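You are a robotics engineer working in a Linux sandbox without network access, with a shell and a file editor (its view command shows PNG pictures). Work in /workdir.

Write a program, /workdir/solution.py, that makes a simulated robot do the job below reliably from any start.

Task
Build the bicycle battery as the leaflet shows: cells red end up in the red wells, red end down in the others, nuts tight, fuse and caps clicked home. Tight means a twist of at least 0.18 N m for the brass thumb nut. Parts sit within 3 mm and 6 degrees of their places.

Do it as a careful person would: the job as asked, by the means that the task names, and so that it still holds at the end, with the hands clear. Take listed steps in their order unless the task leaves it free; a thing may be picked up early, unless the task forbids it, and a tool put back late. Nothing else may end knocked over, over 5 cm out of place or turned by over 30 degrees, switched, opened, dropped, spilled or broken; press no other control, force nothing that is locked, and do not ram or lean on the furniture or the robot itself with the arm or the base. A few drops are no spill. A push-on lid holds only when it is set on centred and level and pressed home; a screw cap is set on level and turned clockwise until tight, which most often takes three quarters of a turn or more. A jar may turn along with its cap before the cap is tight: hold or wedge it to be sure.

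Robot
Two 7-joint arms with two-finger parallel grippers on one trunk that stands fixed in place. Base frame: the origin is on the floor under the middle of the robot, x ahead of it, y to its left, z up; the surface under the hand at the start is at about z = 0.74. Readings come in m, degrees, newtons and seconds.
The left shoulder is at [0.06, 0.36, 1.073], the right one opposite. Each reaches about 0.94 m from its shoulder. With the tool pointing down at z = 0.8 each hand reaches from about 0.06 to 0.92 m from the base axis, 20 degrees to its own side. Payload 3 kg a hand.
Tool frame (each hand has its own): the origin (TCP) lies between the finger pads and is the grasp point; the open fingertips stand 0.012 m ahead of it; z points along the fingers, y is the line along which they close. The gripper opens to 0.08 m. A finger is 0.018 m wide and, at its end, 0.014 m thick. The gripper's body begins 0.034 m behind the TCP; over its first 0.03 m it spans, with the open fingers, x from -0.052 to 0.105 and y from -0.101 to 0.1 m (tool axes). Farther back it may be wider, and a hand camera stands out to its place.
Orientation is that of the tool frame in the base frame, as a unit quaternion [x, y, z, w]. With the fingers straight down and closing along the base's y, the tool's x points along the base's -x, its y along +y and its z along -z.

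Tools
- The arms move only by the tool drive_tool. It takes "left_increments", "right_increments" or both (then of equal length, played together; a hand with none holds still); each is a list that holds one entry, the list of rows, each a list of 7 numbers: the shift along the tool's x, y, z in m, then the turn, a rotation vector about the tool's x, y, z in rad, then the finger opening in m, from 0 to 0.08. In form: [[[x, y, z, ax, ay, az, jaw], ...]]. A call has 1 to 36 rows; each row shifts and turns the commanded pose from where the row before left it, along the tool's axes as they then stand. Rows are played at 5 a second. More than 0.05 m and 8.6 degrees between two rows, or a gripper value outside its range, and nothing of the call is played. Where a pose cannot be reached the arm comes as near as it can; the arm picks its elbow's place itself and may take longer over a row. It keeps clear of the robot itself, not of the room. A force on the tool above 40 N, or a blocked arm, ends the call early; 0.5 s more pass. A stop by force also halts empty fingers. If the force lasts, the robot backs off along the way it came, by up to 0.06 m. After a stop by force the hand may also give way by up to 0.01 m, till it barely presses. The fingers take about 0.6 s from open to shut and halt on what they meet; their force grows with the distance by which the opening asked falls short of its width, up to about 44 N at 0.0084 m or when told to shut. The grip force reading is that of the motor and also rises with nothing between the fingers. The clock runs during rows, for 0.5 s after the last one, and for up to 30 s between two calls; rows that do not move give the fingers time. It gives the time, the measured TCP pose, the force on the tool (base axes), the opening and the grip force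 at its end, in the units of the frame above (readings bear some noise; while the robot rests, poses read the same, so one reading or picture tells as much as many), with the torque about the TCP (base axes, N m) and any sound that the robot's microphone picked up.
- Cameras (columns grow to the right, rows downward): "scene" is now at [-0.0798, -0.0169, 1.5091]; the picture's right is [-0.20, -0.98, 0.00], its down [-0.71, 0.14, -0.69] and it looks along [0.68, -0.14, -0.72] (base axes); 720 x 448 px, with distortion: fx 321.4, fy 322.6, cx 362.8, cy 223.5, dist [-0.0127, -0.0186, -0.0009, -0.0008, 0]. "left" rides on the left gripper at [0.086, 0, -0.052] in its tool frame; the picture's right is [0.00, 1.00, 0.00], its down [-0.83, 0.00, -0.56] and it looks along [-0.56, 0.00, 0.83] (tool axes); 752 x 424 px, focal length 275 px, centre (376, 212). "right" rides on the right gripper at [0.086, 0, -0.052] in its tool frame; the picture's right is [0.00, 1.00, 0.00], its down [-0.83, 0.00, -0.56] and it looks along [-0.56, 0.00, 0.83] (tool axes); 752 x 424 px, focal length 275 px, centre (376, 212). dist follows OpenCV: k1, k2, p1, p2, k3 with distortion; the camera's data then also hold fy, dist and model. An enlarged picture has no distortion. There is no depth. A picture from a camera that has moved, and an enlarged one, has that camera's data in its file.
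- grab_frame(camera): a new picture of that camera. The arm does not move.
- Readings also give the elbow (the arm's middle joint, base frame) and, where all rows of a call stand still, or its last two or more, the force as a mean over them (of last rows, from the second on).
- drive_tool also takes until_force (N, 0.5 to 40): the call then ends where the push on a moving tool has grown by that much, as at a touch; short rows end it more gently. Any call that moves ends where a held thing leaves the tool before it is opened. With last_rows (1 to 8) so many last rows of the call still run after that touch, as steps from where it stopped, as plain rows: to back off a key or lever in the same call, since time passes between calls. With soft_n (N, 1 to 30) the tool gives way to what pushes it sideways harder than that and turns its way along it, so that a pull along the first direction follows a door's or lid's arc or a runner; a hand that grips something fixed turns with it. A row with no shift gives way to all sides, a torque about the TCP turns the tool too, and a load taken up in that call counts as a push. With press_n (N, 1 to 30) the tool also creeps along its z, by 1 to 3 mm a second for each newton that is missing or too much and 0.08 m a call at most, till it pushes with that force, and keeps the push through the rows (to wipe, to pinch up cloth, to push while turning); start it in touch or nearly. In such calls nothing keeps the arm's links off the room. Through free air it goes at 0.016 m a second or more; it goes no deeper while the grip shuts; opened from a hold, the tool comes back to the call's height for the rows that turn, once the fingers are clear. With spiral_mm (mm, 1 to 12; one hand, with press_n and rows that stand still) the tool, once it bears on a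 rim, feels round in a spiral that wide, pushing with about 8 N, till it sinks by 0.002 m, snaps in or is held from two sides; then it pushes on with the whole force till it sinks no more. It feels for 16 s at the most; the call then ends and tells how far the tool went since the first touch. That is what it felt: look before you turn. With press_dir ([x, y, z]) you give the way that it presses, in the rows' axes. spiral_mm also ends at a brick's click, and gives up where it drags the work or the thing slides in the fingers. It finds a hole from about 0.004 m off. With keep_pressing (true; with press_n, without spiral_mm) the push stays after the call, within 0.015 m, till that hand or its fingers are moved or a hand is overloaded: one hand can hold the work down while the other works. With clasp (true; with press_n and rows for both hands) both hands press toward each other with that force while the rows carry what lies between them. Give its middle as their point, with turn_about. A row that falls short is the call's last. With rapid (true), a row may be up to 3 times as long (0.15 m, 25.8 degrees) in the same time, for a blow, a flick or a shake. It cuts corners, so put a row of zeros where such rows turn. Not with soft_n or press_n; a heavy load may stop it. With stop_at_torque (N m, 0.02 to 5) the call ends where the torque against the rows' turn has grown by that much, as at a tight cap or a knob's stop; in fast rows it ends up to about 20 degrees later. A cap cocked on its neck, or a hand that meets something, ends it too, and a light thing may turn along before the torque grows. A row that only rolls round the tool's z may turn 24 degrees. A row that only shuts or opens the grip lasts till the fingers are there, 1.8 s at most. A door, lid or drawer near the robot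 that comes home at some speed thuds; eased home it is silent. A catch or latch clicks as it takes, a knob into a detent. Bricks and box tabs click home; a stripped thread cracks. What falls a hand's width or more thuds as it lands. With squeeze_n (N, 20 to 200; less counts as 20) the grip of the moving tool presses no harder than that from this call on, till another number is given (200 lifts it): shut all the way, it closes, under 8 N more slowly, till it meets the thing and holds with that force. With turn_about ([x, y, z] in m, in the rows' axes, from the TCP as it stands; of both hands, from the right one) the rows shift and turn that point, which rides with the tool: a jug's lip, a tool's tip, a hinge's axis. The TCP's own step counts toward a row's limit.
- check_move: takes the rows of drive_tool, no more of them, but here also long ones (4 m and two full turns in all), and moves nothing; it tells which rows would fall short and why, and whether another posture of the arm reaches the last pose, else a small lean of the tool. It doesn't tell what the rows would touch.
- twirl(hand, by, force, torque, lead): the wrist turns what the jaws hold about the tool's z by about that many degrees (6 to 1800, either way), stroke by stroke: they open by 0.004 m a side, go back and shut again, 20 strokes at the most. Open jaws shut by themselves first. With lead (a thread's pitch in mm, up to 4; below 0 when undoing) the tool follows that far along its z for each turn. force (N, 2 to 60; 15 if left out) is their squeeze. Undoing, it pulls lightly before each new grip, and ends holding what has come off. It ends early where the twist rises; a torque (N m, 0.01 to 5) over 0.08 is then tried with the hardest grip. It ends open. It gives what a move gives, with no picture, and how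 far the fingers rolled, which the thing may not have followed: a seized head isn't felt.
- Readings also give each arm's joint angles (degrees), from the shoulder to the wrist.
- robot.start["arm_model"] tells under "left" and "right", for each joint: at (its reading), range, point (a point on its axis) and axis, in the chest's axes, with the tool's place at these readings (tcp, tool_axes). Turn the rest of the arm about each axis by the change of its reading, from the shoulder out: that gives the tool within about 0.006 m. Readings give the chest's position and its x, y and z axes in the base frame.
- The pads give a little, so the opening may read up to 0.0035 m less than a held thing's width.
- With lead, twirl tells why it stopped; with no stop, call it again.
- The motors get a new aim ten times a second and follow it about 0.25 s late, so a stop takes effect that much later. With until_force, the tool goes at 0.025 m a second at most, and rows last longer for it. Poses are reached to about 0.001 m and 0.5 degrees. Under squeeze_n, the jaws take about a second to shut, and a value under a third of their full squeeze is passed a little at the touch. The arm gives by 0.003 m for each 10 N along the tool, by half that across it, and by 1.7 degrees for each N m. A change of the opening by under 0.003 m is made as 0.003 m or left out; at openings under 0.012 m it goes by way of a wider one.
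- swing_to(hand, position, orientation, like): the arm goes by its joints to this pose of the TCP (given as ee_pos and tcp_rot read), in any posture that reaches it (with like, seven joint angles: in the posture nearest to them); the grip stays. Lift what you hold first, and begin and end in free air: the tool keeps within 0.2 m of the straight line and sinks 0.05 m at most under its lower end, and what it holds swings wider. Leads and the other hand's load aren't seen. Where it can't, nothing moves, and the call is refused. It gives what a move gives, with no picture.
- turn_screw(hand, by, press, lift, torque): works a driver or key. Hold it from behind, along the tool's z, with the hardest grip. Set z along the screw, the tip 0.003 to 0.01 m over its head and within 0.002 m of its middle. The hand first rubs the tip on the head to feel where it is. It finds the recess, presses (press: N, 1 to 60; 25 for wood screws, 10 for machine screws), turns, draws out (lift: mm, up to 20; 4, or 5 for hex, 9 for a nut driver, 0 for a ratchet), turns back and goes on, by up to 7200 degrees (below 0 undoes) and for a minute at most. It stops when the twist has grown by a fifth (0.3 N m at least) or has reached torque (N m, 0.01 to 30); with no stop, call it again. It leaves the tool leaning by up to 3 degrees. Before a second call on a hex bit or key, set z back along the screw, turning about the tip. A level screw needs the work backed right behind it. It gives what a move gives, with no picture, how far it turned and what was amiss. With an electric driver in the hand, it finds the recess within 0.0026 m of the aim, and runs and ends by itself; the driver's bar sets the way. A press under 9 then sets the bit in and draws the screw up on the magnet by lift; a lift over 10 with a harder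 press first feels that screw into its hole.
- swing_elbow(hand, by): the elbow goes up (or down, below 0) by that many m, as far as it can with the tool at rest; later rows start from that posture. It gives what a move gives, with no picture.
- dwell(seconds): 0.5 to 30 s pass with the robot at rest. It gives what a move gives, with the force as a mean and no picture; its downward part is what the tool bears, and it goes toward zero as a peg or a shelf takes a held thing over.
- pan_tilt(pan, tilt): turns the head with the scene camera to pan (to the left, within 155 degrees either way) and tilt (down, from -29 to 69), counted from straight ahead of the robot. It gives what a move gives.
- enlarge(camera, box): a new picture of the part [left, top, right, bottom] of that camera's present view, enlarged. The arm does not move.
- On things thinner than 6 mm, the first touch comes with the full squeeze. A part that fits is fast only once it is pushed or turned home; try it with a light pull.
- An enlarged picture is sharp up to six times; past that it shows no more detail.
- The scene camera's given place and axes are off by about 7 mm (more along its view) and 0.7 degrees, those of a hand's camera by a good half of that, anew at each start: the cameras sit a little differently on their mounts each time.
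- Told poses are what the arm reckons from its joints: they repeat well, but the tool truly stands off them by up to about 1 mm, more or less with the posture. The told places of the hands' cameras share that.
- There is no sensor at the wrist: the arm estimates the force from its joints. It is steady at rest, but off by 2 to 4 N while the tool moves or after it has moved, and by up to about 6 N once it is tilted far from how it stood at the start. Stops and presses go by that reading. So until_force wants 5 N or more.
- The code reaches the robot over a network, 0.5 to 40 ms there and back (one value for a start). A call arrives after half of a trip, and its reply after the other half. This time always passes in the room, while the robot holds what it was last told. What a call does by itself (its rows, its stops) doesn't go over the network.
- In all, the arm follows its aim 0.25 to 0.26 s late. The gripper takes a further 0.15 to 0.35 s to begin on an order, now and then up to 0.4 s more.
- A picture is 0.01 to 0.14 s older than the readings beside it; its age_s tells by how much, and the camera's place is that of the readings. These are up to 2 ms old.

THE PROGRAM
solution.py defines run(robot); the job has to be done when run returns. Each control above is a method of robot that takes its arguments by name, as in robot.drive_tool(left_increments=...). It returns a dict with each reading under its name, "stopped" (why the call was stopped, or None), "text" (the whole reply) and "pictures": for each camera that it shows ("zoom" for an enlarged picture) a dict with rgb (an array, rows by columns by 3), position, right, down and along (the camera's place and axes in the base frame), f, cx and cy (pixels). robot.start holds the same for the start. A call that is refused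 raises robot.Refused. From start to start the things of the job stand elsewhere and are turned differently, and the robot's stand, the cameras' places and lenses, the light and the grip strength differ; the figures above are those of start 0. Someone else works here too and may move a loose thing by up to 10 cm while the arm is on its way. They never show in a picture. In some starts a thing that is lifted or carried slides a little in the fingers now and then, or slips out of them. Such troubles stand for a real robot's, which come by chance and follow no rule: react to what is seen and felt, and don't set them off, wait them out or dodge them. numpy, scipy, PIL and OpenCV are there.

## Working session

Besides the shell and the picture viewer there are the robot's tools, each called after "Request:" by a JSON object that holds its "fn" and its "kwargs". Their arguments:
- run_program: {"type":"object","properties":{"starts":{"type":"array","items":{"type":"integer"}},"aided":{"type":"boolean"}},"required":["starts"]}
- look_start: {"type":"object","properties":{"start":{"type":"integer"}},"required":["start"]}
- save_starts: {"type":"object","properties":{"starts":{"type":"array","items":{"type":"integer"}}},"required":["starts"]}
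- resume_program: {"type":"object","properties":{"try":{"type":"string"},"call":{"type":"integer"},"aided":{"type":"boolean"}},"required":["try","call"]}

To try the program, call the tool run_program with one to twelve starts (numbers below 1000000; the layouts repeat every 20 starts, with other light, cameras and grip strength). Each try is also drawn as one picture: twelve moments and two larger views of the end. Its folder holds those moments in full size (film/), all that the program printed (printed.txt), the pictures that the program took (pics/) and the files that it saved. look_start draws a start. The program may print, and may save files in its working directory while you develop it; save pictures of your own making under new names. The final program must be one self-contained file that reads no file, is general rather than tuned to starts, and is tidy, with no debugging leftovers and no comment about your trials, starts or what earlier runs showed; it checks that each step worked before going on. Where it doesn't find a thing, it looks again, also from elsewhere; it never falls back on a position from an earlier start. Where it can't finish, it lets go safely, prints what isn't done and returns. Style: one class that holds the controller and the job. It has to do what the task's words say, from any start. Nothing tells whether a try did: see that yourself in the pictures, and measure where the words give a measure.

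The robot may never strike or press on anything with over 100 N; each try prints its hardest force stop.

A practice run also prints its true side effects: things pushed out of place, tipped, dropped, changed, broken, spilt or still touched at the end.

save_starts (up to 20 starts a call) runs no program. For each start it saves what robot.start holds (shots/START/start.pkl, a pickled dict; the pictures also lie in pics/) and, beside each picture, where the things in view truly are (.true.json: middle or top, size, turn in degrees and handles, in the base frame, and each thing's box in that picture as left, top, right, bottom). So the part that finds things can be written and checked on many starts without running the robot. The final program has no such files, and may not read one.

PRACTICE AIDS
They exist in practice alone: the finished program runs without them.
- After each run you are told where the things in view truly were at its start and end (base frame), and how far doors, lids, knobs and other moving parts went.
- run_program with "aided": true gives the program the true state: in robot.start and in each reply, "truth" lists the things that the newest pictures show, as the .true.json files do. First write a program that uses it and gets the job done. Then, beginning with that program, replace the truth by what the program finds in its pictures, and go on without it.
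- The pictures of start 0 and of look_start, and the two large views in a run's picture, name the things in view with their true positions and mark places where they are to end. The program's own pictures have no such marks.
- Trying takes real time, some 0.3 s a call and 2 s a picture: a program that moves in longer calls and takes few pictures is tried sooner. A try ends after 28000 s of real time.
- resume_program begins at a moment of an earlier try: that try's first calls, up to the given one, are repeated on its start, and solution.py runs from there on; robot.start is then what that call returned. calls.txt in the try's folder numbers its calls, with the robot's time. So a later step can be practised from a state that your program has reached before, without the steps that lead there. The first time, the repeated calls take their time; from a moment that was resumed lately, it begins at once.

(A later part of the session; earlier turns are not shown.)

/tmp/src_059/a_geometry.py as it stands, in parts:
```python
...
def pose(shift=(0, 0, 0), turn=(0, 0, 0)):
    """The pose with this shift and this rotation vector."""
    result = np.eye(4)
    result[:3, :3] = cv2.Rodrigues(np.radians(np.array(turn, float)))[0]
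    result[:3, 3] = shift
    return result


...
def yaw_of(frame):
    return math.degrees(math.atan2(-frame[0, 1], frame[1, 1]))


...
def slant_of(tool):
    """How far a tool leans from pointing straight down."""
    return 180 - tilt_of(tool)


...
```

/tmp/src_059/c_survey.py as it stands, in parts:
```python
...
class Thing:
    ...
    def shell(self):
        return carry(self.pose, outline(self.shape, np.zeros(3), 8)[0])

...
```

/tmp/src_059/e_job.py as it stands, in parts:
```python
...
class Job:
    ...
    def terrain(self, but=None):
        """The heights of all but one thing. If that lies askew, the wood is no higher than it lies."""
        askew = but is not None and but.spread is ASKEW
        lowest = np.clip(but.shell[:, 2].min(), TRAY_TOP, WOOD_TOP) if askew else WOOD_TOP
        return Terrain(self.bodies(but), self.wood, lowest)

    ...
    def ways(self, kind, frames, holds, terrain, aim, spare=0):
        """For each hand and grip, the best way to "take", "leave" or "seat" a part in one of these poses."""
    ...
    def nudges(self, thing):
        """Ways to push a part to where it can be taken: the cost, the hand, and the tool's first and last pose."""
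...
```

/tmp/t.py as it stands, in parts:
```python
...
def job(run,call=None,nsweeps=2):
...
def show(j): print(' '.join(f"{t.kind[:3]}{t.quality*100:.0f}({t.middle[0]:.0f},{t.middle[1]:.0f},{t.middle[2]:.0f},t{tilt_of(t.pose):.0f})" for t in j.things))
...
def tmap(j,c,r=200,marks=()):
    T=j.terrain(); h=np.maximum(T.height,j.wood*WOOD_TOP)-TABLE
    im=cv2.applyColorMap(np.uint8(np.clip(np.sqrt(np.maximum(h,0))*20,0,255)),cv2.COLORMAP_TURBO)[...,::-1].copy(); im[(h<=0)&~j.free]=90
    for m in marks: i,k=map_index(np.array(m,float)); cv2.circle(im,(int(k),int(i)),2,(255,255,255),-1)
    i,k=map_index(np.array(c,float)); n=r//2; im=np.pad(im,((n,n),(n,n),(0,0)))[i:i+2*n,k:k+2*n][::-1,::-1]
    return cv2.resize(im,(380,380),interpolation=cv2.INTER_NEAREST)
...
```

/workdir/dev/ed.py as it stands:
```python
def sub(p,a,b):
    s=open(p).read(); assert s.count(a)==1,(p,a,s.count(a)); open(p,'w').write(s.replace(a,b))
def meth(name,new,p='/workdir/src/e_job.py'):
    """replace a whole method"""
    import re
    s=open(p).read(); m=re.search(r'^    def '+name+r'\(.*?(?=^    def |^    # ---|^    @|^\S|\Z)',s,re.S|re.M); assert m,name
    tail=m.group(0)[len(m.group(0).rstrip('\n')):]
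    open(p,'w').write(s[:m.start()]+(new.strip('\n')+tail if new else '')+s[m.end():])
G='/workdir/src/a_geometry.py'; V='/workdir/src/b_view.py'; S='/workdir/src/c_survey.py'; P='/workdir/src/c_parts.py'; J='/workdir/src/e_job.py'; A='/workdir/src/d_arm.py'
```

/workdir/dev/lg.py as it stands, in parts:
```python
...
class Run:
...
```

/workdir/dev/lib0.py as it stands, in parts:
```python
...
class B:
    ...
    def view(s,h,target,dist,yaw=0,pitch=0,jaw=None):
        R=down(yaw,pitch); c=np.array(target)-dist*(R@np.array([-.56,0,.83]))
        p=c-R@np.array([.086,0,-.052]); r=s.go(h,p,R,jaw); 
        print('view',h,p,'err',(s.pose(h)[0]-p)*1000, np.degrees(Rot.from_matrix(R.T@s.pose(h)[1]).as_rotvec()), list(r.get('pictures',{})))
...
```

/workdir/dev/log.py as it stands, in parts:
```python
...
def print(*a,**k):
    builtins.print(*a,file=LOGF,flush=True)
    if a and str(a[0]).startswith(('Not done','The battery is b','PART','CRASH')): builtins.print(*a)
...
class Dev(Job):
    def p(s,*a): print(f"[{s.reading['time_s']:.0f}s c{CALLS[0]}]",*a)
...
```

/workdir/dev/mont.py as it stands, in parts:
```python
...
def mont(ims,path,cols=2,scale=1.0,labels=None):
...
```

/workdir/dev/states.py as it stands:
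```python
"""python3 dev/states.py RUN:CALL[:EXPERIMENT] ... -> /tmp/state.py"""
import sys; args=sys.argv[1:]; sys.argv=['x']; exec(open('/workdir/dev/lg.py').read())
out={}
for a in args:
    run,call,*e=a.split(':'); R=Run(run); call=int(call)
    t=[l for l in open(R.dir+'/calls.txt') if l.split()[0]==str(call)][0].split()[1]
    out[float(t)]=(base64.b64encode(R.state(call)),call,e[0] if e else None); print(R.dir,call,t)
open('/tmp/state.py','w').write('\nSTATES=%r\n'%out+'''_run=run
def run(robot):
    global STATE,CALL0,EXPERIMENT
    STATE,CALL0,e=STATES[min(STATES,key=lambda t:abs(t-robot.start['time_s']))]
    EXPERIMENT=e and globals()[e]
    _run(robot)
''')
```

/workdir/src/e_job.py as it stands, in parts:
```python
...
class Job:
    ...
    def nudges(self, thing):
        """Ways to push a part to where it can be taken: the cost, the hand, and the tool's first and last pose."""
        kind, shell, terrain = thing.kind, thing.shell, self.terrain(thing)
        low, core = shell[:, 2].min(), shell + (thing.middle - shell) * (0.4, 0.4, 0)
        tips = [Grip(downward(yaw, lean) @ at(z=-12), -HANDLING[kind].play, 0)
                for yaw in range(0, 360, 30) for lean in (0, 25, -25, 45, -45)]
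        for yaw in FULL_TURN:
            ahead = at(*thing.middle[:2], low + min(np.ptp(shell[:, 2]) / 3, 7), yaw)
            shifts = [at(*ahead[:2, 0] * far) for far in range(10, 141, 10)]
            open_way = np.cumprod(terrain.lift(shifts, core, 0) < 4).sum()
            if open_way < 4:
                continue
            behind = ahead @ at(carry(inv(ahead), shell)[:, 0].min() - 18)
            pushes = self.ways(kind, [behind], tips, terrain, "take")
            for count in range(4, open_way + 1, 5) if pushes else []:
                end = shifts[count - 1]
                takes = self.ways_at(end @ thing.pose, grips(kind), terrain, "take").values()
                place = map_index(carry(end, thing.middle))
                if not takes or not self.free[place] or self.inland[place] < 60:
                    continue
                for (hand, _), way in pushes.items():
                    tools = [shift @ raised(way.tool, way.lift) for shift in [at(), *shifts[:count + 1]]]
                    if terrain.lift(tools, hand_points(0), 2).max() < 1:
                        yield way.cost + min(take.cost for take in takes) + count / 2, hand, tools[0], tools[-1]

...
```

Request:
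{"fn": "run_program", "kwargs": {"starts": [168,169,171,172,173,175,176,177,178,179,180,181]}}

```text
start 168: the program ran to its end; ended at 1087 s after 657 calls; force stops 0; side effects: none; picture: runs/060_start168/film.png
truly, at the start (base frame, m): battery base middle [0.739, 0.034, 0.801], turned -84.0 degrees; lithium cell middle [0.633, 0.21, 0.78], turned -82.0 degrees; lithium cell middle [0.615, 0.347, 0.78], turned -82.0 degrees; lithium cell middle [0.677, 0.262, 0.78], turned -82.0 degrees; lithium cell middle [0.621, 0.301, 0.78], turned -82.0 degrees; lithium cell middle [0.683, 0.217, 0.78], turned -82.0 degrees; lithium cell middle [0.664, 0.354, 0.78], turned -82.0 degrees; lithium cell middle [0.627, 0.256, 0.78], turned -82.0 degrees; lithium cell middle [0.689, 0.171, 0.78], turned -82.0 degrees; lithium cell middle [0.67, 0.308, 0.78], turned -82.0 degrees; lithium cell middle [0.64, 0.164, 0.78], turned -82.0 degrees; cell holder middle [0.529, -0.25, 0.763], turned -90.0 degrees; contact board middle [0.591, 0.003, 0.758], turned -148.0 degrees; battery cover middle [0.84, -0.32, 0.797], turned -4.0 degrees; spacer tube middle [0.613, 0.454, 0.758], turned 97.0 degrees; spacer tube middle [0.445, -0.029, 0.758], turned 87.0 degrees
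truly, at the end (base frame, m): battery base middle [0.738, 0.035, 0.801], turned -86.0 degrees; battery cover middle [0.738, 0.036, 0.805], turned 94.0 degrees; brass thumb nut middle [0.732, 0.109, 0.861], turned -114.0 degrees; brass thumb nut middle [0.743, -0.039, 0.861], turned -57.0 degrees; socket cap middle [0.739, 0.015, 0.862], turned 145.0 degrees; socket cap middle [0.737, 0.057, 0.862], turned -91.0 degrees
The battery is built.

start 169: the program ran to its end; ended at 1371 s after 829 calls; force stops 0; side effects: none; picture: runs/060_start169/film.png
truly, at the start (base frame, m): battery base middle [0.634, -0.063, 0.801], turned 87.0 degrees; lithium cell middle [0.522, 0.281, 0.78], turned -100.0 degrees; lithium cell middle [0.546, 0.417, 0.78], turned -100.0 degrees; lithium cell middle [0.579, 0.318, 0.78], turned -100.0 degrees; lithium cell middle [0.538, 0.372, 0.78], turned -100.0 degrees; lithium cell middle [0.571, 0.273, 0.78], turned -100.0 degrees; lithium cell middle [0.595, 0.409, 0.78], turned -100.0 degrees; lithium cell middle [0.53, 0.327, 0.78], turned -100.0 degrees; lithium cell middle [0.563, 0.227, 0.78], turned -100.0 degrees; lithium cell middle [0.587, 0.363, 0.78], turned -100.0 degrees; lithium cell middle [0.514, 0.236, 0.78], turned -100.0 degrees; cell holder middle [0.42, 0.023, 0.758], turned 89.0 degrees; contact board middle [0.549, -0.319, 0.758], turned 84.0 degrees; battery cover middle [0.738, -0.253, 0.797], turned -8.0 degrees; spacer tube middle [0.54, 0.028, 0.758], turned -81.0 degrees; spacer tube middle [0.538, 0.113, 0.758], turned -135.0 degrees
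truly, at the end (base frame, m): battery base middle [0.633, -0.066, 0.801], turned 88.0 degrees; battery cover middle [0.633, -0.067, 0.805], turned 88.0 degrees; brass thumb nut middle [0.635, 0.008, 0.861], turned 178.0 degrees; brass thumb nut middle [0.631, -0.14, 0.861], turned 3.0 degrees; socket cap middle [0.634, -0.046, 0.862], turned 96.0 degrees; socket cap middle [0.633, -0.088, 0.862], turned -42.0 degrees
The battery is built.

start 171: the program ran to its end; ended at 1127 s after 657 calls; force stops 0; side effects: none; picture: runs/060_start171/film.png
truly, at the start (base frame, m): battery base middle [0.734, -0.115, 0.801], turned 96.0 degrees; lithium cell middle [0.646, 0.196, 0.78], turned -81.0 degrees; lithium cell middle [0.624, 0.332, 0.78], turned -81.0 degrees; lithium cell middle [0.688, 0.25, 0.78], turned -81.0 degrees; lithium cell middle [0.631, 0.287, 0.78], turned -81.0 degrees; lithium cell middle [0.695, 0.204, 0.78], turned -81.0 degrees; lithium cell middle [0.673, 0.34, 0.78], turned -81.0 degrees; lithium cell middle [0.639, 0.242, 0.78], turned -81.0 degrees; lithium cell middle [0.703, 0.159, 0.78], turned -81.0 degrees; lithium cell middle [0.681, 0.295, 0.78], turned -81.0 degrees; lithium cell middle [0.653, 0.151, 0.78], turned -81.0 degrees; cell holder middle [0.485, -0.338, 0.759], turned -131.0 degrees; contact board middle [0.537, -0.19, 0.758], turned 180.0 degrees; battery cover middle [0.794, -0.365, 0.797], turned 36.0 degrees; spacer tube middle [0.697, 0.094, 0.758], turned 15.0 degrees; spacer tube middle [0.491, 0.272, 0.758], turned 139.0 degrees
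truly, at the end (base frame, m): battery base middle [0.733, -0.115, 0.801], turned 93.0 degrees; lithium cell middle [0.719, -0.09, 0.783], turned -138.0 degrees; lithium cell middle [0.724, -0.165, 0.783], turned -107.0 degrees; lithium cell middle [0.721, -0.115, 0.783], turned -108.0 degrees; cell holder middle [0.733, -0.115, 0.812], turned -87.0 degrees; contact board middle [0.734, -0.115, 0.826], turned -87.0 degrees; battery cover middle [0.733, -0.114, 0.805], turned 93.0 degrees; spacer tube middle [0.729, -0.041, 0.788], turned 84.0 degrees; blade fuse middle [0.734, -0.115, 0.837], turned -87.0 degrees; brass thumb nut middle [0.737, -0.188, 0.861], turned -124.0 degrees; brass thumb nut middle [0.729, -0.041, 0.861], turned -50.0 degrees; socket cap middle [0.734, -0.135, 0.862], turned -85.0 degrees; socket cap middle [0.732, -0.093, 0.862], turned -60.0 degrees
The battery is built.

start 172: the program ran to its end; ended at 1140 s after 696 calls; force stops 0; side effects: none; picture: runs/060_start172/film.png
truly, at the start (base frame, m): battery base middle [0.586, -0.131, 0.801], turned 49.0 degrees; lithium cell middle [0.611, 0.129, 0.78], turned -112.0 degrees; lithium cell middle [0.662, 0.258, 0.78], turned -112.0 degrees; lithium cell middle [0.674, 0.154, 0.78], turned -112.0 degrees; lithium cell middle [0.645, 0.215, 0.78], turned -112.0 degrees; lithium cell middle [0.657, 0.111, 0.78], turned -112.0 degrees; lithium cell middle [0.708, 0.239, 0.78], turned -112.0 degrees; lithium cell middle [0.628, 0.172, 0.78], turned -112.0 degrees; lithium cell middle [0.64, 0.068, 0.78], turned -112.0 degrees; lithium cell middle [0.691, 0.196, 0.78], turned -112.0 degrees; lithium cell middle [0.594, 0.087, 0.78], turned -112.0 degrees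; cell holder middle [0.402, -0.378, 0.746], turned 96.0 degrees; contact board middle [0.561, -0.35, 0.765], turned -90.0 degrees; battery cover middle [0.653, -0.425, 0.797], turned -86.0 degrees; spacer tube middle [0.476, -0.06, 0.758], turned 99.0 degrees; spacer tube middle [0.433, 0.144, 0.758], turned -49.0 degrees
truly, at the end (base frame, m): battery base middle [0.579, -0.122, 0.801], turned 47.0 degrees; battery cover middle [0.579, -0.122, 0.805], turned 47.0 degrees; brass thumb nut middle [0.629, -0.068, 0.861], turned 6.0 degrees; brass thumb nut middle [0.528, -0.176, 0.861], turned -59.0 degrees; socket cap middle [0.593, -0.107, 0.862], turned 4.0 degrees; socket cap middle [0.564, -0.137, 0.862], turned 121.0 degrees
The battery is built.

start 173: the program ran to its end; ended at 1103 s after 658 calls; force stops 0; side effects: none; picture: runs/060_start173/film.png
truly, at the start (base frame, m): 
truly, at the end (base frame, m): battery base middle [0.613, -0.011, 0.801], turned 23.0 degrees; lithium cell middle [0.631, 0.01, 0.783], turned -55.0 degrees; lithium cell middle [0.562, -0.018, 0.783], turned -23.0 degrees; lithium cell middle [0.654, 0.02, 0.783], turned -53.0 degrees; lithium cell middle [0.585, -0.009, 0.783], turned -7.0 degrees; lithium cell middle [0.608, 0.001, 0.783], turned -98.0 degrees; cell holder middle [0.614, -0.011, 0.812], turned -157.0 degrees; contact board middle [0.613, -0.011, 0.826], turned -157.0 degrees; battery cover middle [0.614, -0.01, 0.805], turned 23.0 degrees; blade fuse middle [0.613, -0.011, 0.837], turned 22.0 degrees; brass thumb nut middle [0.681, 0.018, 0.861], turned -4.0 degrees; brass thumb nut middle [0.545, -0.039, 0.861], turned -77.0 degrees; socket cap middle [0.633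, -0.002, 0.862], turned 17.0 degrees; socket cap middle [0.594, -0.018, 0.862], turned 96.0 degrees
The battery is built.

start 175: the program ran to its end; ended at 1060 s after 668 calls; force stops 0; side effects: none; picture: runs/060_start175/film.png
truly, at the start (base frame, m): 
truly, at the end (base frame, m): battery base middle [0.668, 0.035, 0.801], turned 150.0 degrees; cell holder middle [0.668, 0.035, 0.812], turned 150.0 degrees; contact board middle [0.668, 0.035, 0.826], turned -30.0 degrees; battery cover middle [0.667, 0.035, 0.805], turned 150.0 degrees; blade fuse middle [0.668, 0.035, 0.837], turned -29.0 degrees; brass thumb nut middle [0.732, -0.002, 0.861], turned -91.0 degrees; brass thumb nut middle [0.604, 0.072, 0.861], turned 39.0 degrees; socket cap middle [0.649, 0.046, 0.862], turned -129.0 degrees; socket cap middle [0.686, 0.025, 0.862], turned -150.0 degrees
The battery is built.

start 176: the program ran to its end; ended at 893 s after 542 calls; force stops 1, the hardest at 40 N; side effects: none; picture: runs/060_start176/film.png
truly, at the start (base frame, m): battery base middle [0.668, 0.007, 0.801], turned -98.0 degrees; lithium cell middle [0.612, 0.195, 0.78], turned -95.0 degrees; lithium cell middle [0.625, 0.332, 0.78], turned -95.0 degrees; lithium cell middle [0.667, 0.236, 0.78], turned -95.0 degrees; lithium cell middle [0.621, 0.287, 0.78], turned -95.0 degrees; lithium cell middle [0.662, 0.19, 0.78], turned -95.0 degrees; lithium cell middle [0.675, 0.328, 0.78], turned -95.0 degrees; lithium cell middle [0.617, 0.241, 0.78], turned -95.0 degrees; lithium cell middle [0.658, 0.144, 0.78], turned -95.0 degrees; lithium cell middle [0.671, 0.282, 0.78], turned -95.0 degrees; lithium cell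 middle [0.608, 0.149, 0.78], turned -95.0 degrees; cell holder middle [0.444, -0.377, 0.763], turned 116.0 degrees; contact board middle [0.643, -0.368, 0.752], turned 12.0 degrees; battery cover middle [0.706, -0.216, 0.797], turned 99.0 degrees; spacer tube middle [0.531, 0.018, 0.758], turned 161.0 degrees; spacer tube middle [0.493, 0.009, 0.758], turned -147.0 degrees
truly, at the end (base frame, m): battery base middle [0.668, 0.007, 0.801], turned -98.0 degrees; lithium cell middle [0.659, 0.034, 0.783], turned 136.0 degrees; lithium cell middle [0.648, -0.04, 0.783], turned -73.0 degrees; lithium cell middle [0.652, -0.016, 0.783], turned -136.0 degrees; lithium cell middle [0.655, 0.009, 0.783], turned -88.0 degrees; lithium cell middle [0.673, -0.044, 0.783], turned 76.0 degrees; lithium cell middle [0.662, 0.058, 0.783], turned -178.0 degrees; cell holder middle [0.667, 0.007, 0.812], turned -98.0 degrees; contact board middle [0.668, 0.007, 0.826], turned 82.0 degrees; battery cover middle [0.712, -0.224, 0.77], turned 81.0 degrees; spacer tube middle [0.657, -0.066, 0.788], turned -114.0 degrees; blade fuse middle [0.668, 0.008, 0.837], turned 82.0 degrees; brass thumb nut middle [0.455, 0.087, 0.746], turned -55.0 degrees; brass thumb nut middle [0.449, 0.2, 0.746], turned 102.0 degrees; socket cap middle [0.513, 0.084, 0.747], turned -124.0 degrees; socket cap middle [0.544, -0.096, 0.747], turned 156.0 degrees
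Not done: 1 x cover, 2 x nut, 2 x cap

start 177: the program ran to its end; ended at 1088 s after 658 calls; force stops 0; side effects: none; picture: runs/060_start177/film.png
truly, at the start (base frame, m): 
truly, at the end (base frame, m): battery base middle [0.656, -0.081, 0.801], turned -8.0 degrees; battery cover middle [0.656, -0.081, 0.805], turned 171.0 degrees; brass thumb nut middle [0.729, -0.091, 0.861], turned 33.0 degrees; brass thumb nut middle [0.583, -0.07, 0.861], turned -129.0 degrees; socket cap middle [0.677, -0.084, 0.862], turned 67.0 degrees; socket cap middle [0.636, -0.077, 0.862], turned -63.0 degrees
The battery is built.

start 178: the program ran to its end; ended at 1127 s after 674 calls; force stops 0; side effects: none; picture: runs/060_start178/film.png
truly, at the start (base frame, m): battery base middle [0.698, -0.156, 0.801], turned -160.0 degrees; lithium cell middle [0.714, 0.066, 0.78], turned -82.0 degrees; lithium cell middle [0.695, 0.203, 0.78], turned -82.0 degrees; lithium cell middle [0.757, 0.119, 0.78], turned -82.0 degrees; lithium cell middle [0.701, 0.157, 0.78], turned -82.0 degrees; lithium cell middle [0.764, 0.073, 0.78], turned -82.0 degrees; lithium cell middle [0.744, 0.21, 0.78], turned -82.0 degrees; lithium cell middle [0.708, 0.112, 0.78], turned -82.0 degrees; lithium cell middle [0.77, 0.028, 0.78], turned -82.0 degrees; lithium cell middle [0.751, 0.164, 0.78], turned -82.0 degrees; lithium cell middle [0.721, 0.021, 0.78], turned -82.0 degrees; cell holder middle [0.475, -0.361, 0.759], turned 81.0 degrees; contact board middle [0.59, -0.366, 0.765], turned -82.0 degrees; battery cover middle [0.751, -0.353, 0.797], turned 107.0 degrees; spacer tube middle [0.54, 0.253, 0.758], turned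 -162.0 degrees; spacer tube middle [0.581, 0.033, 0.758], turned -29.0 degrees
truly, at the end (base frame, m): battery base middle [0.698, -0.159, 0.801], turned -162.0 degrees; lithium cell middle [0.694, -0.147, 0.783], turned -125.0 degrees; lithium cell middle [0.646, -0.162, 0.783], turned -152.0 degrees; lithium cell middle [0.671, -0.155, 0.783], turned -170.0 degrees; lithium cell middle [0.741, -0.132, 0.783], turned -79.0 degrees; lithium cell middle [0.718, -0.139, 0.783], turned -94.0 degrees; cell holder middle [0.698, -0.159, 0.812], turned 18.0 degrees; contact board middle [0.697, -0.159, 0.826], turned 18.0 degrees; battery cover middle [0.698, -0.159, 0.805], turned -162.0 degrees; blade fuse middle [0.698, -0.159, 0.837], turned -162.0 degrees; brass thumb nut middle [0.627, -0.181, 0.861], turned -58.0 degrees; brass thumb nut middle [0.768, -0.136, 0.861], turned 26.0 degrees; socket cap middle [0.718, -0.152, 0.862], turned 144.0 degrees; socket cap middle [0.678, -0.165, 0.862], turned 169.0 degrees
The battery is built.

start 179: the program ran to its end; ended at 1118 s after 658 calls; force stops 0; side effects: none; picture: runs/060_start179/film.png
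truly, at the start (base frame, m): battery base middle [0.549, -0.014, 0.801], turned 89.0 degrees; lithium cell middle [0.6, 0.188, 0.78], turned -58.0 degrees; lithium cell middle [0.528, 0.305, 0.78], turned -58.0 degrees; lithium cell middle [0.619, 0.253, 0.78], turned -58.0 degrees; lithium cell middle [0.552, 0.266, 0.78], turned -58.0 degrees; lithium cell middle [0.643, 0.214, 0.78], turned -58.0 degrees; lithium cell middle [0.571, 0.331, 0.78], turned -58.0 degrees; lithium cell middle [0.576, 0.227, 0.78], turned -58.0 degrees; lithium cell middle [0.667, 0.175, 0.78], turned -58.0 degrees; lithium cell middle [0.595, 0.292, 0.78], turned -58.0 degrees; lithium cell middle [0.625, 0.149, 0.78], turned -58.0 degrees; cell holder middle [0.349, -0.255, 0.746], turned 87.0 degrees; contact board middle [0.518, -0.299, 0.765], turned -48.0 degrees; battery cover middle [0.712, -0.288, 0.797], turned 157.0 degrees; spacer tube middle [0.508, 0.439, 0.758], turned -94.0 degrees; spacer tube middle [0.56, 0.401, 0.758], turned -80.0 degrees
truly, at the end (base frame, m): battery base middle [0.546, -0.015, 0.801], turned 88.0 degrees; cell holder middle [0.546, -0.015, 0.812], turned 89.0 degrees; contact board middle [0.545, -0.015, 0.826], turned 89.0 degrees; battery cover middle [0.545, -0.015, 0.805], turned -92.0 degrees; blade fuse middle [0.545, -0.015, 0.837], turned -91.0 degrees; brass thumb nut middle [0.543, -0.089, 0.861], turned 172.0 degrees; brass thumb nut middle [0.548, 0.059, 0.861], turned -88.0 degrees; socket cap middle [0.546, 0.006, 0.862], turned -176.0 degrees; socket cap middle [0.545, -0.036, 0.862], turned -75.0 degrees
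The battery is built.

start 180: the program ran to its end; ended at 1161 s after 711 calls; force stops 0; side effects: none; picture: runs/060_start180/film.png
truly, at the start (base frame, m): battery base middle [0.638, -0.197, 0.801], turned -105.0 degrees; lithium cell middle [0.685, 0.04, 0.78], turned -105.0 degrees; lithium cell middle [0.721, 0.173, 0.78], turned -105.0 degrees; lithium cell middle [0.746, 0.071, 0.78], turned -105.0 degrees; lithium cell middle [0.709, 0.129, 0.78], turned -105.0 degrees; lithium cell middle [0.734, 0.027, 0.78], turned -105.0 degrees; lithium cell middle [0.769, 0.16, 0.78], turned -105.0 degrees; lithium cell middle [0.697, 0.084, 0.78], turned -105.0 degrees; lithium cell middle [0.722, -0.017, 0.78], turned -105.0 degrees; lithium cell middle [0.757, 0.116, 0.78], turned -105.0 degrees; lithium cell middle [0.673, -0.004, 0.78], turned -105.0 degrees; cell holder middle [0.473, -0.425, 0.759], turned -13.0 degrees; contact board middle [0.593, -0.453, 0.765], turned -104.0 degrees; battery cover middle [0.766, -0.216, 0.797], turned 70.0 degrees; spacer tube middle [0.599, 0.143, 0.758], turned -121.0 degrees; spacer tube middle [0.449, -0.153, 0.758], turned -1.0 degrees
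truly, at the end (base frame, m): battery base middle [0.638, -0.196, 0.801], turned -104.0 degrees; lithium cell middle [0.638, -0.145, 0.783], turned -2.0 degrees; lithium cell middle [0.62, -0.217, 0.783], turned -89.0 degrees; lithium cell middle [0.626, -0.193, 0.783], turned -104.0 degrees; lithium cell middle [0.632, -0.168, 0.783], turned -89.0 degrees; lithium cell middle [0.614, -0.242, 0.783], turned 167.0 degrees; cell holder middle [0.637, -0.196, 0.812], turned 76.0 degrees; contact board middle [0.638, -0.195, 0.826], turned -104.0 degrees; battery cover middle [0.637, -0.195, 0.805], turned 76.0 degrees; spacer tube middle [0.655, -0.124, 0.788], turned -166.0 degrees; blade fuse middle [0.637, -0.196, 0.837], turned 76.0 degrees; brass thumb nut middle [0.619, -0.268, 0.861], turned -31.0 degrees; brass thumb nut middle [0.656, -0.124, 0.861], turned -15.0 degrees; socket cap middle [0.632, -0.216, 0.862], turned 4.0 degrees; socket cap middle [0.643, -0.175, 0.862], turned 53.0 degrees
The battery is built.

start 181: the program ran to its end; ended at 1145 s after 678 calls; force stops 0; side effects: none; picture: runs/060_start181/film.png
truly, at the start (base frame, m): battery base middle [0.604, -0.139, 0.801], turned 137.0 degrees; lithium cell middle [0.5, 0.152, 0.78], turned -87.0 degrees; lithium cell middle [0.494, 0.29, 0.78], turned -87.0 degrees; lithium cell middle [0.548, 0.2, 0.78], turned -87.0 degrees; lithium cell middle [0.496, 0.244, 0.78], turned -87.0 degrees; lithium cell middle [0.55, 0.154, 0.78], turned -87.0 degrees; lithium cell middle [0.544, 0.292, 0.78], turned -87.0 degrees; lithium cell middle [0.498, 0.198, 0.78], turned -87.0 degrees; lithium cell middle [0.552, 0.109, 0.78], turned -87.0 degrees; lithium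 cell middle [0.546, 0.246, 0.78], turned -87.0 degrees; lithium cell middle [0.502, 0.106, 0.78], turned -87.0 degrees; cell holder middle [0.434, -0.351, 0.763], turned 87.0 degrees; contact board middle [0.52, -0.362, 0.765], turned -87.0 degrees; battery cover middle [0.762, -0.435, 0.797], turned 8.0 degrees; spacer tube middle [0.688, 0.078, 0.758], turned -155.0 degrees; spacer tube middle [0.371, -0.1, 0.758], turned 148.0 degrees
truly, at the end (base frame, m): battery base middle [0.606, -0.139, 0.801], turned 136.0 degrees; battery cover middle [0.606, -0.139, 0.805], turned -44.0 degrees; brass thumb nut middle [0.659, -0.191, 0.861], turned -1.0 degrees; brass thumb nut middle [0.553, -0.088, 0.861], turned 13.0 degrees; socket cap middle [0.591, -0.125, 0.862], turned -62.0 degrees; socket cap middle [0.621, -0.154, 0.862], turned 115.0 degrees
The battery is built.
```

```bash
cd /workdir; for r in runs/060_*; do echo == $r $(grep -E "^[a-z ]+: |NUDGE|ROOM|REFUSED|passed its limit" $r/log.txt | cut -c1-60 | tr '\n' ';' | cut -c1-400); done; grep -n -E "^\[|^[a-z ]+: |play|>>" runs/060_start176/log.txt | sed -n '/DONE fuse/,$p' | cut -c1-230 | head -40
```

```text
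== runs/060_start168
== runs/060_start169 blue cell: it slipped out of the fingers;blue cell: it slipped out of the fingers;holder: it is not where it was seen;cover: it slipped out of the fingers;cover: it is not on its seat;nut: it slipped out of the fingers;
== runs/060_start171
== runs/060_start172 [533s c336] NUDGE fuse [ 452.61 -211.32 742.86];fuse: it had to be pushed into the open;nut: the battery is not where it was seen;
== runs/060_start173 blue cell: it slipped out of the fingers;
== runs/060_start175 cover: it is not where it was seen;
== runs/060_start176 cover: it slipped out of the fingers;[641s c396] NUDGE cover [ 709.47 -212.74 769.41];cover: something is in the way;[679s c419] NUDGE cover [ 709.48 -212.67 769.55];cover: something is in the way;[716s c442] NUDGE cover [ 709.8 -212.64 769.48];cover: something is in the way;[753s c465] NUDGE cover [ 709.9 -212.95 769.45];cover: something is in the way;[796s c490] NUDGE cover [ 709.65 -215.1
== runs/060_start177 nut: it is not where it was seen;
== runs/060_start178
== runs/060_start179
== runs/060_start180 red cell: it slipped out of the fingers;
== runs/060_start181 nut: it is not where it was seen;
391:[590s c362] DONE fuse 15 base [667.88   7.76] -98.1
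394:      play c365 lower right ok=True {'until_force': 10} z=866.3 err=[ 0.16 -0.14  0.23] rot=[-0.02  0.07  0.08] F=[-0.3, 0.0, -0.3] T=[-0.15, 0.03, 0.0] jaw=77.8/0N None
397:      play c367 lower right ok=True {'until_force': 7} z=841.8 err=[-0.4   0.12  0.68] rot=[-0.01  0.08  0.08] F=[-0.5, 1.7, 0.7] T=[-0.15, -0.12, -0.07] jaw=77.8/0N None
398:[600s c367] GRASP cover right at [ 705.77 -215.31  793.62] tilt 0 slant 0 grip [  0.   0. 101.] q [-23.  46.  41.  99. -38.  50. -64.]
399:      play c368 grasp right ok=True {'squeeze_n': 40} z=841.4 err=[ 0.   0.  -0.4] rot=[ 0.02 -0.32  0.  ] F=[-0.1, 1.9, 0.7] T=[-0.14, 0.08, -0.02] jaw=59.5/26N None
401:[605s c370] INSERT cover [0. 0.] cost 0.9 lift 0.0 slant 0 held [0.43 0.03 0.41]
402:      >> ['heard: thud']
403:      play c371 unwind right ok=False {} z=1036.5 err=[-0.2  -0.1  -0.01] rot=[ 0.25 -0.06 -0.  ] F=[0.5, 0.6, 0.9] T=[-0.08, 0.06, -0.07] jaw=49.6/0N stopped in row 3 (right hand): the held thing left the tool; the commanded 
404:[608s c372]    swing right [-29.1, 34.1, 50.2, 97.1, -28.7, 62.5, -69.0] -> [12.6, 21.2, 0.2, 94.8, 0.0, 63.9, -86.1]
405:cover: it slipped out of the fingers
406:[623s c391] identify 11s missing {} base (array([667.22,   7.07]), -98.1)
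414:[641s c396] NUDGE cover [ 709.47 -212.74  769.41]
415:      play c398 lower right ok=False {'until_force': 7} z=765.8 err=[ 1.33 -0.17  7.23] rot=[-0.19  0.17  0.23] F=[-0.7, 1.5, 2.2] T=[-0.09, -0.1, -0.05] jaw=0.0/20N stopped in row 30 (right hand): the force on the tool change
416:cover: something is in the way
417:[665s c417] identify 10s missing {} base (array([667.62,   8.14]), -97.9)
421:[679s c419] NUDGE cover [ 709.48 -212.67  769.55]
422:      play c421 lower right ok=False {'until_force': 7} z=765.4 err=[1.3  0.74 6.72] rot=[-0.34  0.11 -0.23] F=[1.1, 0.6, 1.8] T=[0.01, 0.15, -0.07] jaw=0.0/21N stopped in row 30 (right hand): the force on the tool changed by 
423:cover: something is in the way
424:[703s c440] identify 10s missing {} base (array([666.93,   6.96]), -97.9)
428:[716s c442] NUDGE cover [ 709.8  -212.64  769.48]
429:      play c444 lower right ok=False {'until_force': 7} z=795.4 err=[-0.23 -0.59 37.88] rot=[-0.05  0.29 -0.22] F=[2.0, 0.5, 3.0] T=[-0.12, 0.23, 0.0] jaw=0.0/21N stopped in row 24 (right hand): the force on the tool changed b
430:cover: something is in the way
431:[740s c463] identify 10s missing {} base (array([667. ,   7.4]), -98.0)
435:[753s c465] NUDGE cover [ 709.9  -212.95  769.45]
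436:      play c467 lower right ok=False {'until_force': 7} z=766.2 err=[ 0.22 -0.42  7.61] rot=[-0.23  0.11  0.23] F=[-0.1, -0.9, 0.4] T=[0.0, 0.05, -0.15] jaw=0.0/20N stopped in row 30 (right hand): the force on the tool changed
437:cover: something is in the way
438:[777s c479]    swing left [-9.5, 23.0, 36.2, 62.3, -1.1, 124.0, 27.4] -> [14.4, 20.1, 1.8, 61.9, 8.7, 124.7, 19.7]
439:[783s c488] identify 10s missing {} base (array([667.27,   6.96]), -98.0)
443:[796s c490] NUDGE cover [ 709.65 -215.18  769.3 ]
444:      play c492 lower right ok=False {'until_force': 7} z=765.8 err=[1.28 0.27 7.34] rot=[-0.16 -0.28 -0.02] F=[0.4, 1.7, 1.3] T=[-0.2, 0.07, -0.12] jaw=0.0/20N stopped in row 30 (right hand): the force on the tool changed by 
445:cover: something is in the way
446:[821s c511] identify 10s missing {} base (array([667.  ,   7.25]), -98.0)
450:[834s c513] NUDGE cover [ 709.9  -214.77  769.24]
451:      play c515 lower right ok=False {'until_force': 7} z=775.2 err=[ 0.26  0.71 17.93] rot=[-0.19  0.04  0.09] F=[0.9, 0.5, 0.1] T=[-0.12, 0.09, -0.01] jaw=0.0/20N stopped in row 29 (right hand): the force on the tool changed
452:cover: something is in the way
453:[858s c534] identify 10s missing {} base (array([667.08,   7.85]), -97.9)
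457:[871s c536] NUDGE cover [ 709.83 -215.31  769.43]
458:      play c538 lower right ok=False {'until_force': 7} z=766.1 err=[0.81 0.96 7.51] rot=[-0.09 -0.21  0.03] F=[1.2, 0.6, 0.4] T=[-0.15, 0.1, 0.02] jaw=1.1/0N stopped in row 29 (right hand): the force on the tool passed its li
459:cover: something is in the way
460:[888s c541]    swing right [-9.2, 50.4, 40.8, 80.5, -34.7, 62.0, -97.2] -> [21.4, 38.4, -1.4, 80.5, 1.1, 61.2, -115.2]
```

```bash
cd /workdir && sed -n 406,416p runs/060_start176/log.txt | cut -c1-200; cp dev/oj.py /tmp/t.py && ./mk && cat >> /tmp/t.py <<'E'
R=Run('060_start176')
j=job('060_start176',391); show(j)
c=[t for t in j.things if t.kind=='cover'][0]; print(c.pose.round(2))
ns=[n for n,v in enumerate(R.views) if 372<v['call']<=396]
mont([u8(R.view(ns[0])),u8(R.view(ns[7])),u8(R.view(ns[-1])),cv2.copyMakeBorder(tmap(j,c.middle,260),22,22,186,186,0)],'/workdir/v/a.png',cols=2,scale=1)
E
python3 /tmp/t.py
```

```text
[623s c391] identify 11s missing {} base (array([667.22,   7.07]), -98.1)
      lea54(903,-31) cov96(709,-214) cap95(543,-96) cap93(513,84) nut92(449,201) nut86(455,88)
      fit#265 locate_battery v159 s=0.90 n=394 d=[-0.14  0.82  0.15] r=[ 0.   -0.04 -0.05]
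      fit#266 locate_battery v159 s=0.83 n=114 d=[-0.33 -0.28 -0.03] r=[ 0.   -0.02  0.07]
      fit#267 find_on_seat v160 s=0.29 n=187 d=[ 0.01  0.14 -0.27] r=[-0.07 -0.14 -0.06]
      fit#268 find_on_seat v160 s=0.50 n=12 d=[ 0.    0.22 -1.02] r=[ 0.05 -0.26 -0.02]
      fit#269 inspect v161 s=0.96 n=196 d=[0.7  0.62 0.1 ] r=[ 0.01  0.17 -0.01]
      fit#270 look_closely v161 s=0.96 n=196 d=[-0.    0.02  0.03] r=[ 0.02 -0.01 -0.05]
[641s c396] NUDGE cover [ 709.47 -212.74  769.41]
      play c398 lower right ok=False {'until_force': 7} z=765.8 err=[ 1.33 -0.17  7.23] rot=[-0.19  0.17  0.23] F=[-0.7, 1.5, 2.2] T=[-0.09, -0.1, -0.05] jaw=0.0/20N stopped in row 30 (right hand): th
cover: something is in the way
lea100(903,-31,874,t57) cov100(709,-214,769,t90) cap100(543,-96,747,t0) cap100(513,84,747,t0) nut100(449,201,746,t0) nut100(455,88,746,t0)
[[   0.16   -0.      0.99  655.94]
 [   0.99    0.     -0.16 -204.95]
 [  -0.      1.      0.    769.3 ]
 [   0.      0.      0.      1.  ]]
```

View /workdir/v/a.png

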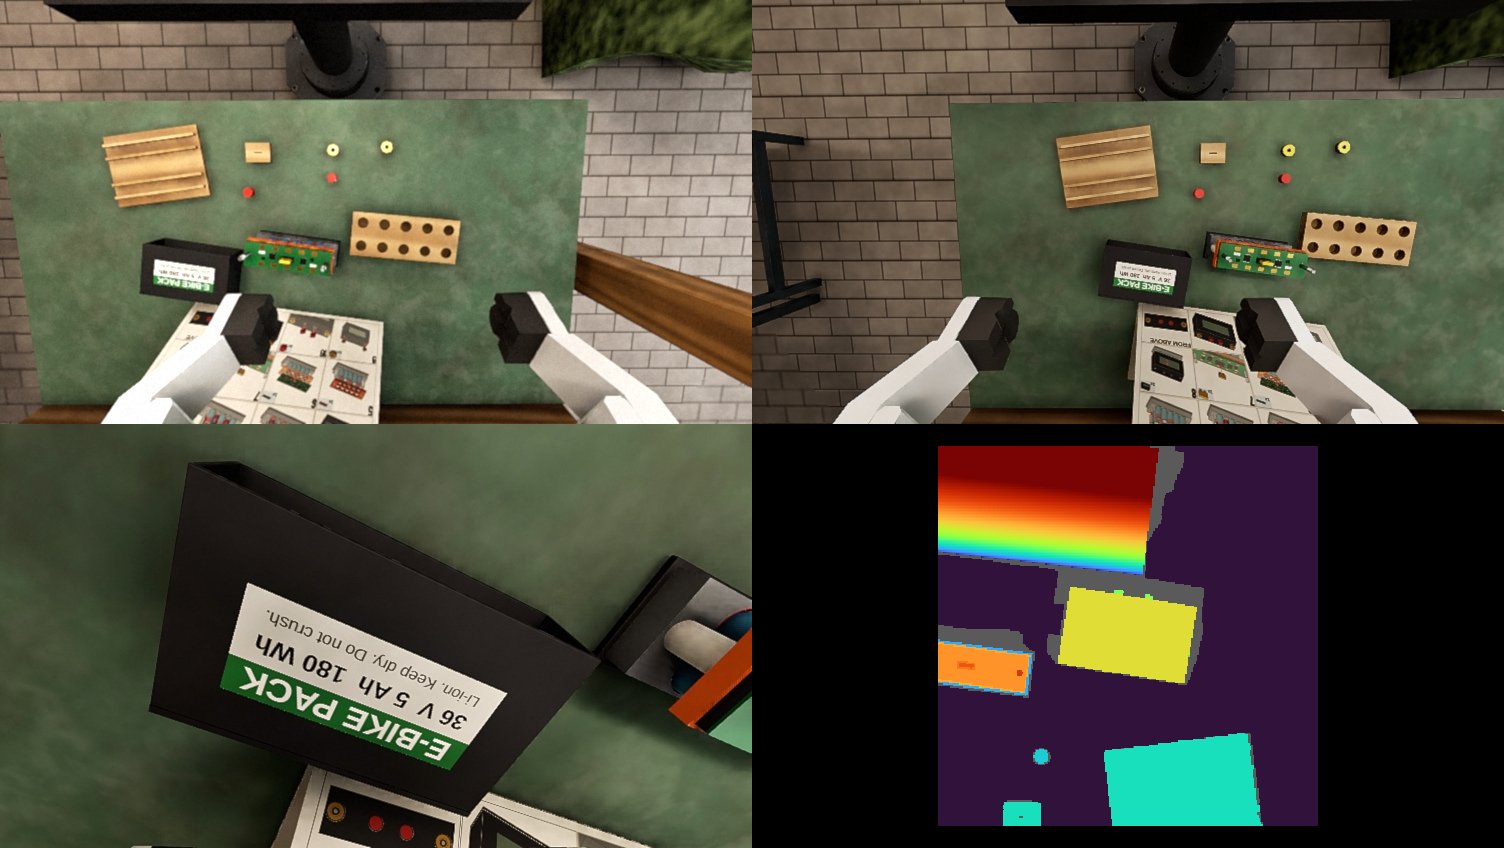

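```bash
cd /workdir && grep -B9 -A3 "^nut: the battery" runs/060_start172/log.txt | cut -c1-200; for r in 177 181 175; do grep -B2 -A3 "it is not where it was seen" runs/060_start$r/log.txt | cut -c1-140;  grep -A1 "identify" runs/060_start$r/log.txt | grep -E "^      lea" | tail -2 | grep -oE "(nut|cov)[0-9]+\([-0-9,]+\)" | tr '\n' ' '; echo; done
```

```text
      fit#334 look_closely v190 s=0.87 n=259 d=[-0.15 -0.03  0.11] r=[0.29 0.05 0.  ]
      play c519 lower right ok=True {'until_force': 7} z=754.1 err=[ 0.47 -0.06  0.13] rot=[ 0.01 -0.23  0.11] F=[1.0, 1.1, -0.6] T=[-0.13, 0.09, 0.06] jaw=36.4/0N None
[856s c519] GRASP nut right at [ 385.44 -129.44  746.52] tilt 0 slant 0 grip [ 0.   0.  13.5] q [ 29.  22.   4. 153. -13.   5. -15.]
      play c520 grasp right ok=True {'squeeze_n': 40} z=754.1 err=[-0.1  0.   0. ] rot=[-0.  0. -0.] F=[1.0, 1.0, -0.6] T=[-0.15, 0.07, 0.05] jaw=22.4/37N None
      fit#335 grasp v191 s=0.88 n=180 d=[0.07 0.17 0.03] r=[ 0.32 -0.01  0.  ]
[860s c522]    EDGE 40 [38.1 92.5 20.8]
[863s c523] INSERT nut [-74.   0.] cost 1.1 lift 0.0 slant 0 held [0.03 0.02 0.1 ]
      fit#336 measure_load v192 s=0.91 n=170 d=[-0.01  0.    0.02] r=[ 0.06 -0.02  0.  ]
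      fit#337 locate_battery v193 s=0.21 n=279 d=[-1.68  2.03 -0.12] r=[ 0.01 -0.    1.  ]
nut: the battery is not where it was seen
[867s c526] SET DOWN nut
      play c528 lower right ok=True {'until_force': 10} z=765.8 err=[ 0.36 -0.42  0.22] rot=[-0.08 -0.21  0.04] F=[1.8, 1.6, 1.6] T=[-0.07, 0.15, -0.08] jaw=22.4/37N None
      play c529 set_down right ok=True {'until_force': 6} z=753.8 err=[-0.24 -0.02  0.22] rot=[ 0.05  0.26 -0.02] F=[0.7, 1.6, 1.0] T=[-0.09, 0.15, 0.09] jaw=22.4/37N None
      fit#485 inspect v173 s=0.28 n=416 d=[-1.46  1.15  0.27] r=[-0.12  9.54  0.01]
      fit#486 look_closely v173 s=0.00 n=259 d=[-0.  0.  0.] r=[ 0.  0. -0.]
nut: it is not where it was seen
[859s c522]    swing right [21.3, -50.6, -32.1, 121.5, -25.1, 103.1, 23.5] -> [-35.1, -38.1, -0.9, 123.2, -0.6, 94.9, -5.9]
[861s c530] identify 7s missing {} base (array([652.53, -77.54]), -9.0)
      lea53(904,-119) nut97(471,151) cap96(401,-223) cap95(513,-61)
cov82(654,-266) nut93(418,3) nut88(429,104) nut97(471,151) 
      fit#491 inspect v177 s=0.28 n=415 d=[-2.07  0.51  1.82] r=[-1.33  9.32  0.17]
      fit#492 look_closely v177 s=0.00 n=259 d=[-0.  0.  0.] r=[-0.  0.  0.]
nut: it is not where it was seen
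[890s c534]    swing right [3.5, -43.7, -24.1, 122.4, -16.7, 98.0, 13.0] -> [-35.1, -37.9, -1.0, 123.1, -0.6, 94.6, -6.2]
[892s c542] identify 7s missing {} base (array([ 604.77, -140.74]), 137.3)
      lea72(825,-70) cap94(476,-126) nut92(469,-17) cap89(356,-304)
cov55(762,-436) nut93(385,-17) nut87(449,44) nut92(469,-17) 
      fit#377 inspect v143 s=0.19 n=376 d=[2.29 6.11 0.43] r=[ 2.23  2.43 -0.28]
      fit#378 look_closely v143 s=0.03 n=231 d=[-0.03  0.    0.01] r=[0.04 0.08 0.22]
cover: it is not where it was seen
[609s c390]    swing right [18.9, -49.0, -31.5, 121.4, -23.7, 102.0, 21.6] -> [-35.0, -37.5, -1.1, 122.9, -0.4, 94.8, -6.1]
[612s c398] identify 9s missing {} base (array([675.03,  43.33]), 153.8)
      lea60(914,96) cov60(768,-354) nut99(522,112) cap98(507,38) cap97(486,-115) nut91(610,196)
cov65(768,-296) nut99(521,111) nut92(609,195) cov60(768,-354) nut99(522,112) nut91(610,196) 
```

```bash
cd /workdir && cat > /tmp/e.py <<'E'
exec(open('/workdir/dev/ed.py').read())
sub(J,'''        kind, shell, terrain = thing.kind, thing.shell, self.terrain(thing)
        low, core = shell[:, 2].min(), shell + (thing.middle - shell) * (0.4, 0.4, 0)
''','''        kind, shell, terrain, whole = thing.kind, thing.shell, self.terrain(thing), self.terrain()
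        low, high, core = shell[:, 2].min(), shell[:, 2].max(), shell + (thing.middle - shell) * (0.4, 0.4, 0)
''')
sub(J,'''low + min(np.ptp(shell[:, 2]) / 3, 7), yaw)''','''max(low + min((high - low) / 3, 7), high - 30), yaw)''')
sub(J,'''self.ways(kind, [behind], tips, terrain, "take")''','''self.ways(kind, [behind], tips, whole, "take")''')
E
python3 /tmp/e.py && ./mk && cp dev/oj.py /tmp/t.py && cat >> /tmp/t.py <<'E'
for run,call,kind in (('060_start176',391,'cover'),('060_start172',None,'fuse'),('058_start161',755,'cap')):
    if call is None: call=[c for c,t,b in Run(run).states if t=='nudge'][0]
    j=job(run,call); c=[t for t in j.things if t.kind==kind][0]; t=time.time()
    for cost,h,a,b in sorted(j.nudges(c),key=lambda p:p[0])[:5]: print(kind,round(cost,1),h,a[:3,3].round(),(b-a)[:2,3].round(),round(slant_of(a)),round(yaw_of(a)))
    print(time.time()-t)
E
python3 /tmp/t.py
```

```text
cover 7.6 right [ 789. -293.  781.] [-71.  71.] 0 15
cover 8.1 right [ 789. -293.  781.] [-71.  71.] 0 45
cover 8.6 right [ 789. -293.  781.] [-71.  71.] 0 75
cover 12.2 right [ 789. -293.  781.] [-71.  71.] 0 -105
cover 12.8 right [ 787. -298.  780.] [-71.  71.] 25 75
1.0351228713989258
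fuse 25.4 left [ 482. -225.  758.] [-48.  13.] 25 -105
fuse 26.9 right [ 482. -225.  758.] [-48.  13.] 25 -105
0.8218674659729004
cap 9.9 left [ 445. -247.  757.] [50.  0.] 0 -90
cap 11.7 right [ 445. -247.  757.] [50.  0.] 0 90
cap 12.1 left [ 445. -242.  755.] [50.  0.] 25 -90
cap 12.8 right [ 445. -242.  755.] [50.  0.] 25 90
cap 13.3 left [ 446. -254.  757.] [48. 13.] 0 -75
0.9593145847320557
```

```bash
cd /workdir && python3 dev/states.py 060_start176:391 053_start164:383 && ./mk dev/log.py /tmp/state.py
```

```text
/workdir/runs/060_start176 391 623.3
/workdir/runs/053_start164 383 614.0
```

Request:
{"fn": "resume_program", "kwargs": {"try": "060_start176", "call": 391}}

```text
start 176: the program ran to its end; ended at 1161 s after 328 calls; force stops 0; side effects: none; picture: runs/061_start176/film.png
truly, at the start (base frame, m): battery base middle [0.668, 0.007, 0.801], turned -98.0 degrees; lithium cell middle [0.612, 0.195, 0.78], turned -95.0 degrees; lithium cell middle [0.625, 0.332, 0.78], turned -95.0 degrees; lithium cell middle [0.667, 0.236, 0.78], turned -95.0 degrees; lithium cell middle [0.621, 0.287, 0.78], turned -95.0 degrees; lithium cell middle [0.662, 0.19, 0.78], turned -95.0 degrees; lithium cell middle [0.675, 0.328, 0.78], turned -95.0 degrees; lithium cell middle [0.617, 0.241, 0.78], turned -95.0 degrees; lithium cell middle [0.658, 0.144, 0.78], turned -95.0 degrees; lithium cell middle [0.671, 0.282, 0.78], turned -95.0 degrees; lithium cell middle [0.608, 0.149, 0.78], turned -95.0 degrees; cell holder middle [0.444, -0.377, 0.763], turned 116.0 degrees; contact board middle [0.643, -0.368, 0.752], turned 12.0 degrees; battery cover middle [0.706, -0.216, 0.797], turned 99.0 degrees; spacer tube middle [0.531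, 0.018, 0.758], turned 161.0 degrees; spacer tube middle [0.493, 0.009, 0.758], turned -147.0 degrees
truly, at the end (base frame, m): battery base middle [0.666, 0.004, 0.801], turned -97.0 degrees; battery cover middle [0.666, 0.004, 0.805], turned 83.0 degrees; brass thumb nut middle [0.675, 0.078, 0.861], turned 17.0 degrees; brass thumb nut middle [0.656, -0.069, 0.861], turned 157.0 degrees; socket cap middle [0.668, 0.025, 0.862], turned -85.0 degrees; socket cap middle [0.663, -0.017, 0.862], turned -167.0 degrees
The battery is built.
```

Request:
{"fn": "resume_program", "kwargs": {"try": "053_start164", "call": 383}}

```text
start 164: the program ran to its end; ended at 1159 s after 330 calls; force stops 0; side effects: none; picture: runs/062_start164/film.png
truly, at the start (base frame, m): battery base middle [0.637, -0.082, 0.801], turned -135.0 degrees; lithium cell middle [0.621, 0.172, 0.78], turned -86.0 degrees; lithium cell middle [0.612, 0.31, 0.78], turned -86.0 degrees; lithium cell middle [0.668, 0.221, 0.78], turned -86.0 degrees; lithium cell middle [0.615, 0.264, 0.78], turned -86.0 degrees; lithium cell middle [0.671, 0.176, 0.78], turned -86.0 degrees; lithium cell middle [0.661, 0.313, 0.78], turned -86.0 degrees; lithium cell middle [0.618, 0.218, 0.78], turned -86.0 degrees; lithium cell middle [0.674, 0.13, 0.78], turned -86.0 degrees; lithium cell middle [0.665, 0.267, 0.78], turned -86.0 degrees; lithium cell middle [0.624, 0.126, 0.78], turned -86.0 degrees; cell holder middle [0.449, -0.385, 0.751], turned -94.0 degrees; contact board middle [0.584, -0.346, 0.765], turned -92.0 degrees; battery cover middle [0.823, -0.313, 0.797], turned 4.0 degrees; spacer tube middle [0.699, 0.067, 0.758], turned 92.0 degrees; spacer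 tube middle [0.549, 0.163, 0.758], turned -39.0 degrees
truly, at the end (base frame, m): battery base middle [0.633, -0.092, 0.801], turned -132.0 degrees; lithium cell middle [0.658, -0.047, 0.783], turned -38.0 degrees; cell holder middle [0.633, -0.092, 0.812], turned 48.0 degrees; battery cover middle [0.633, -0.092, 0.805], turned 48.0 degrees; spacer tube middle [0.683, -0.037, 0.788], turned -6.0 degrees; brass thumb nut middle [0.683, -0.037, 0.861], turned 0.0 degrees; brass thumb nut middle [0.583, -0.146, 0.861], turned 85.0 degrees; socket cap middle [0.647, -0.077, 0.862], turned 178.0 degrees; socket cap middle [0.619, -0.108, 0.862], turned -27.0 degrees
The battery is built.
```

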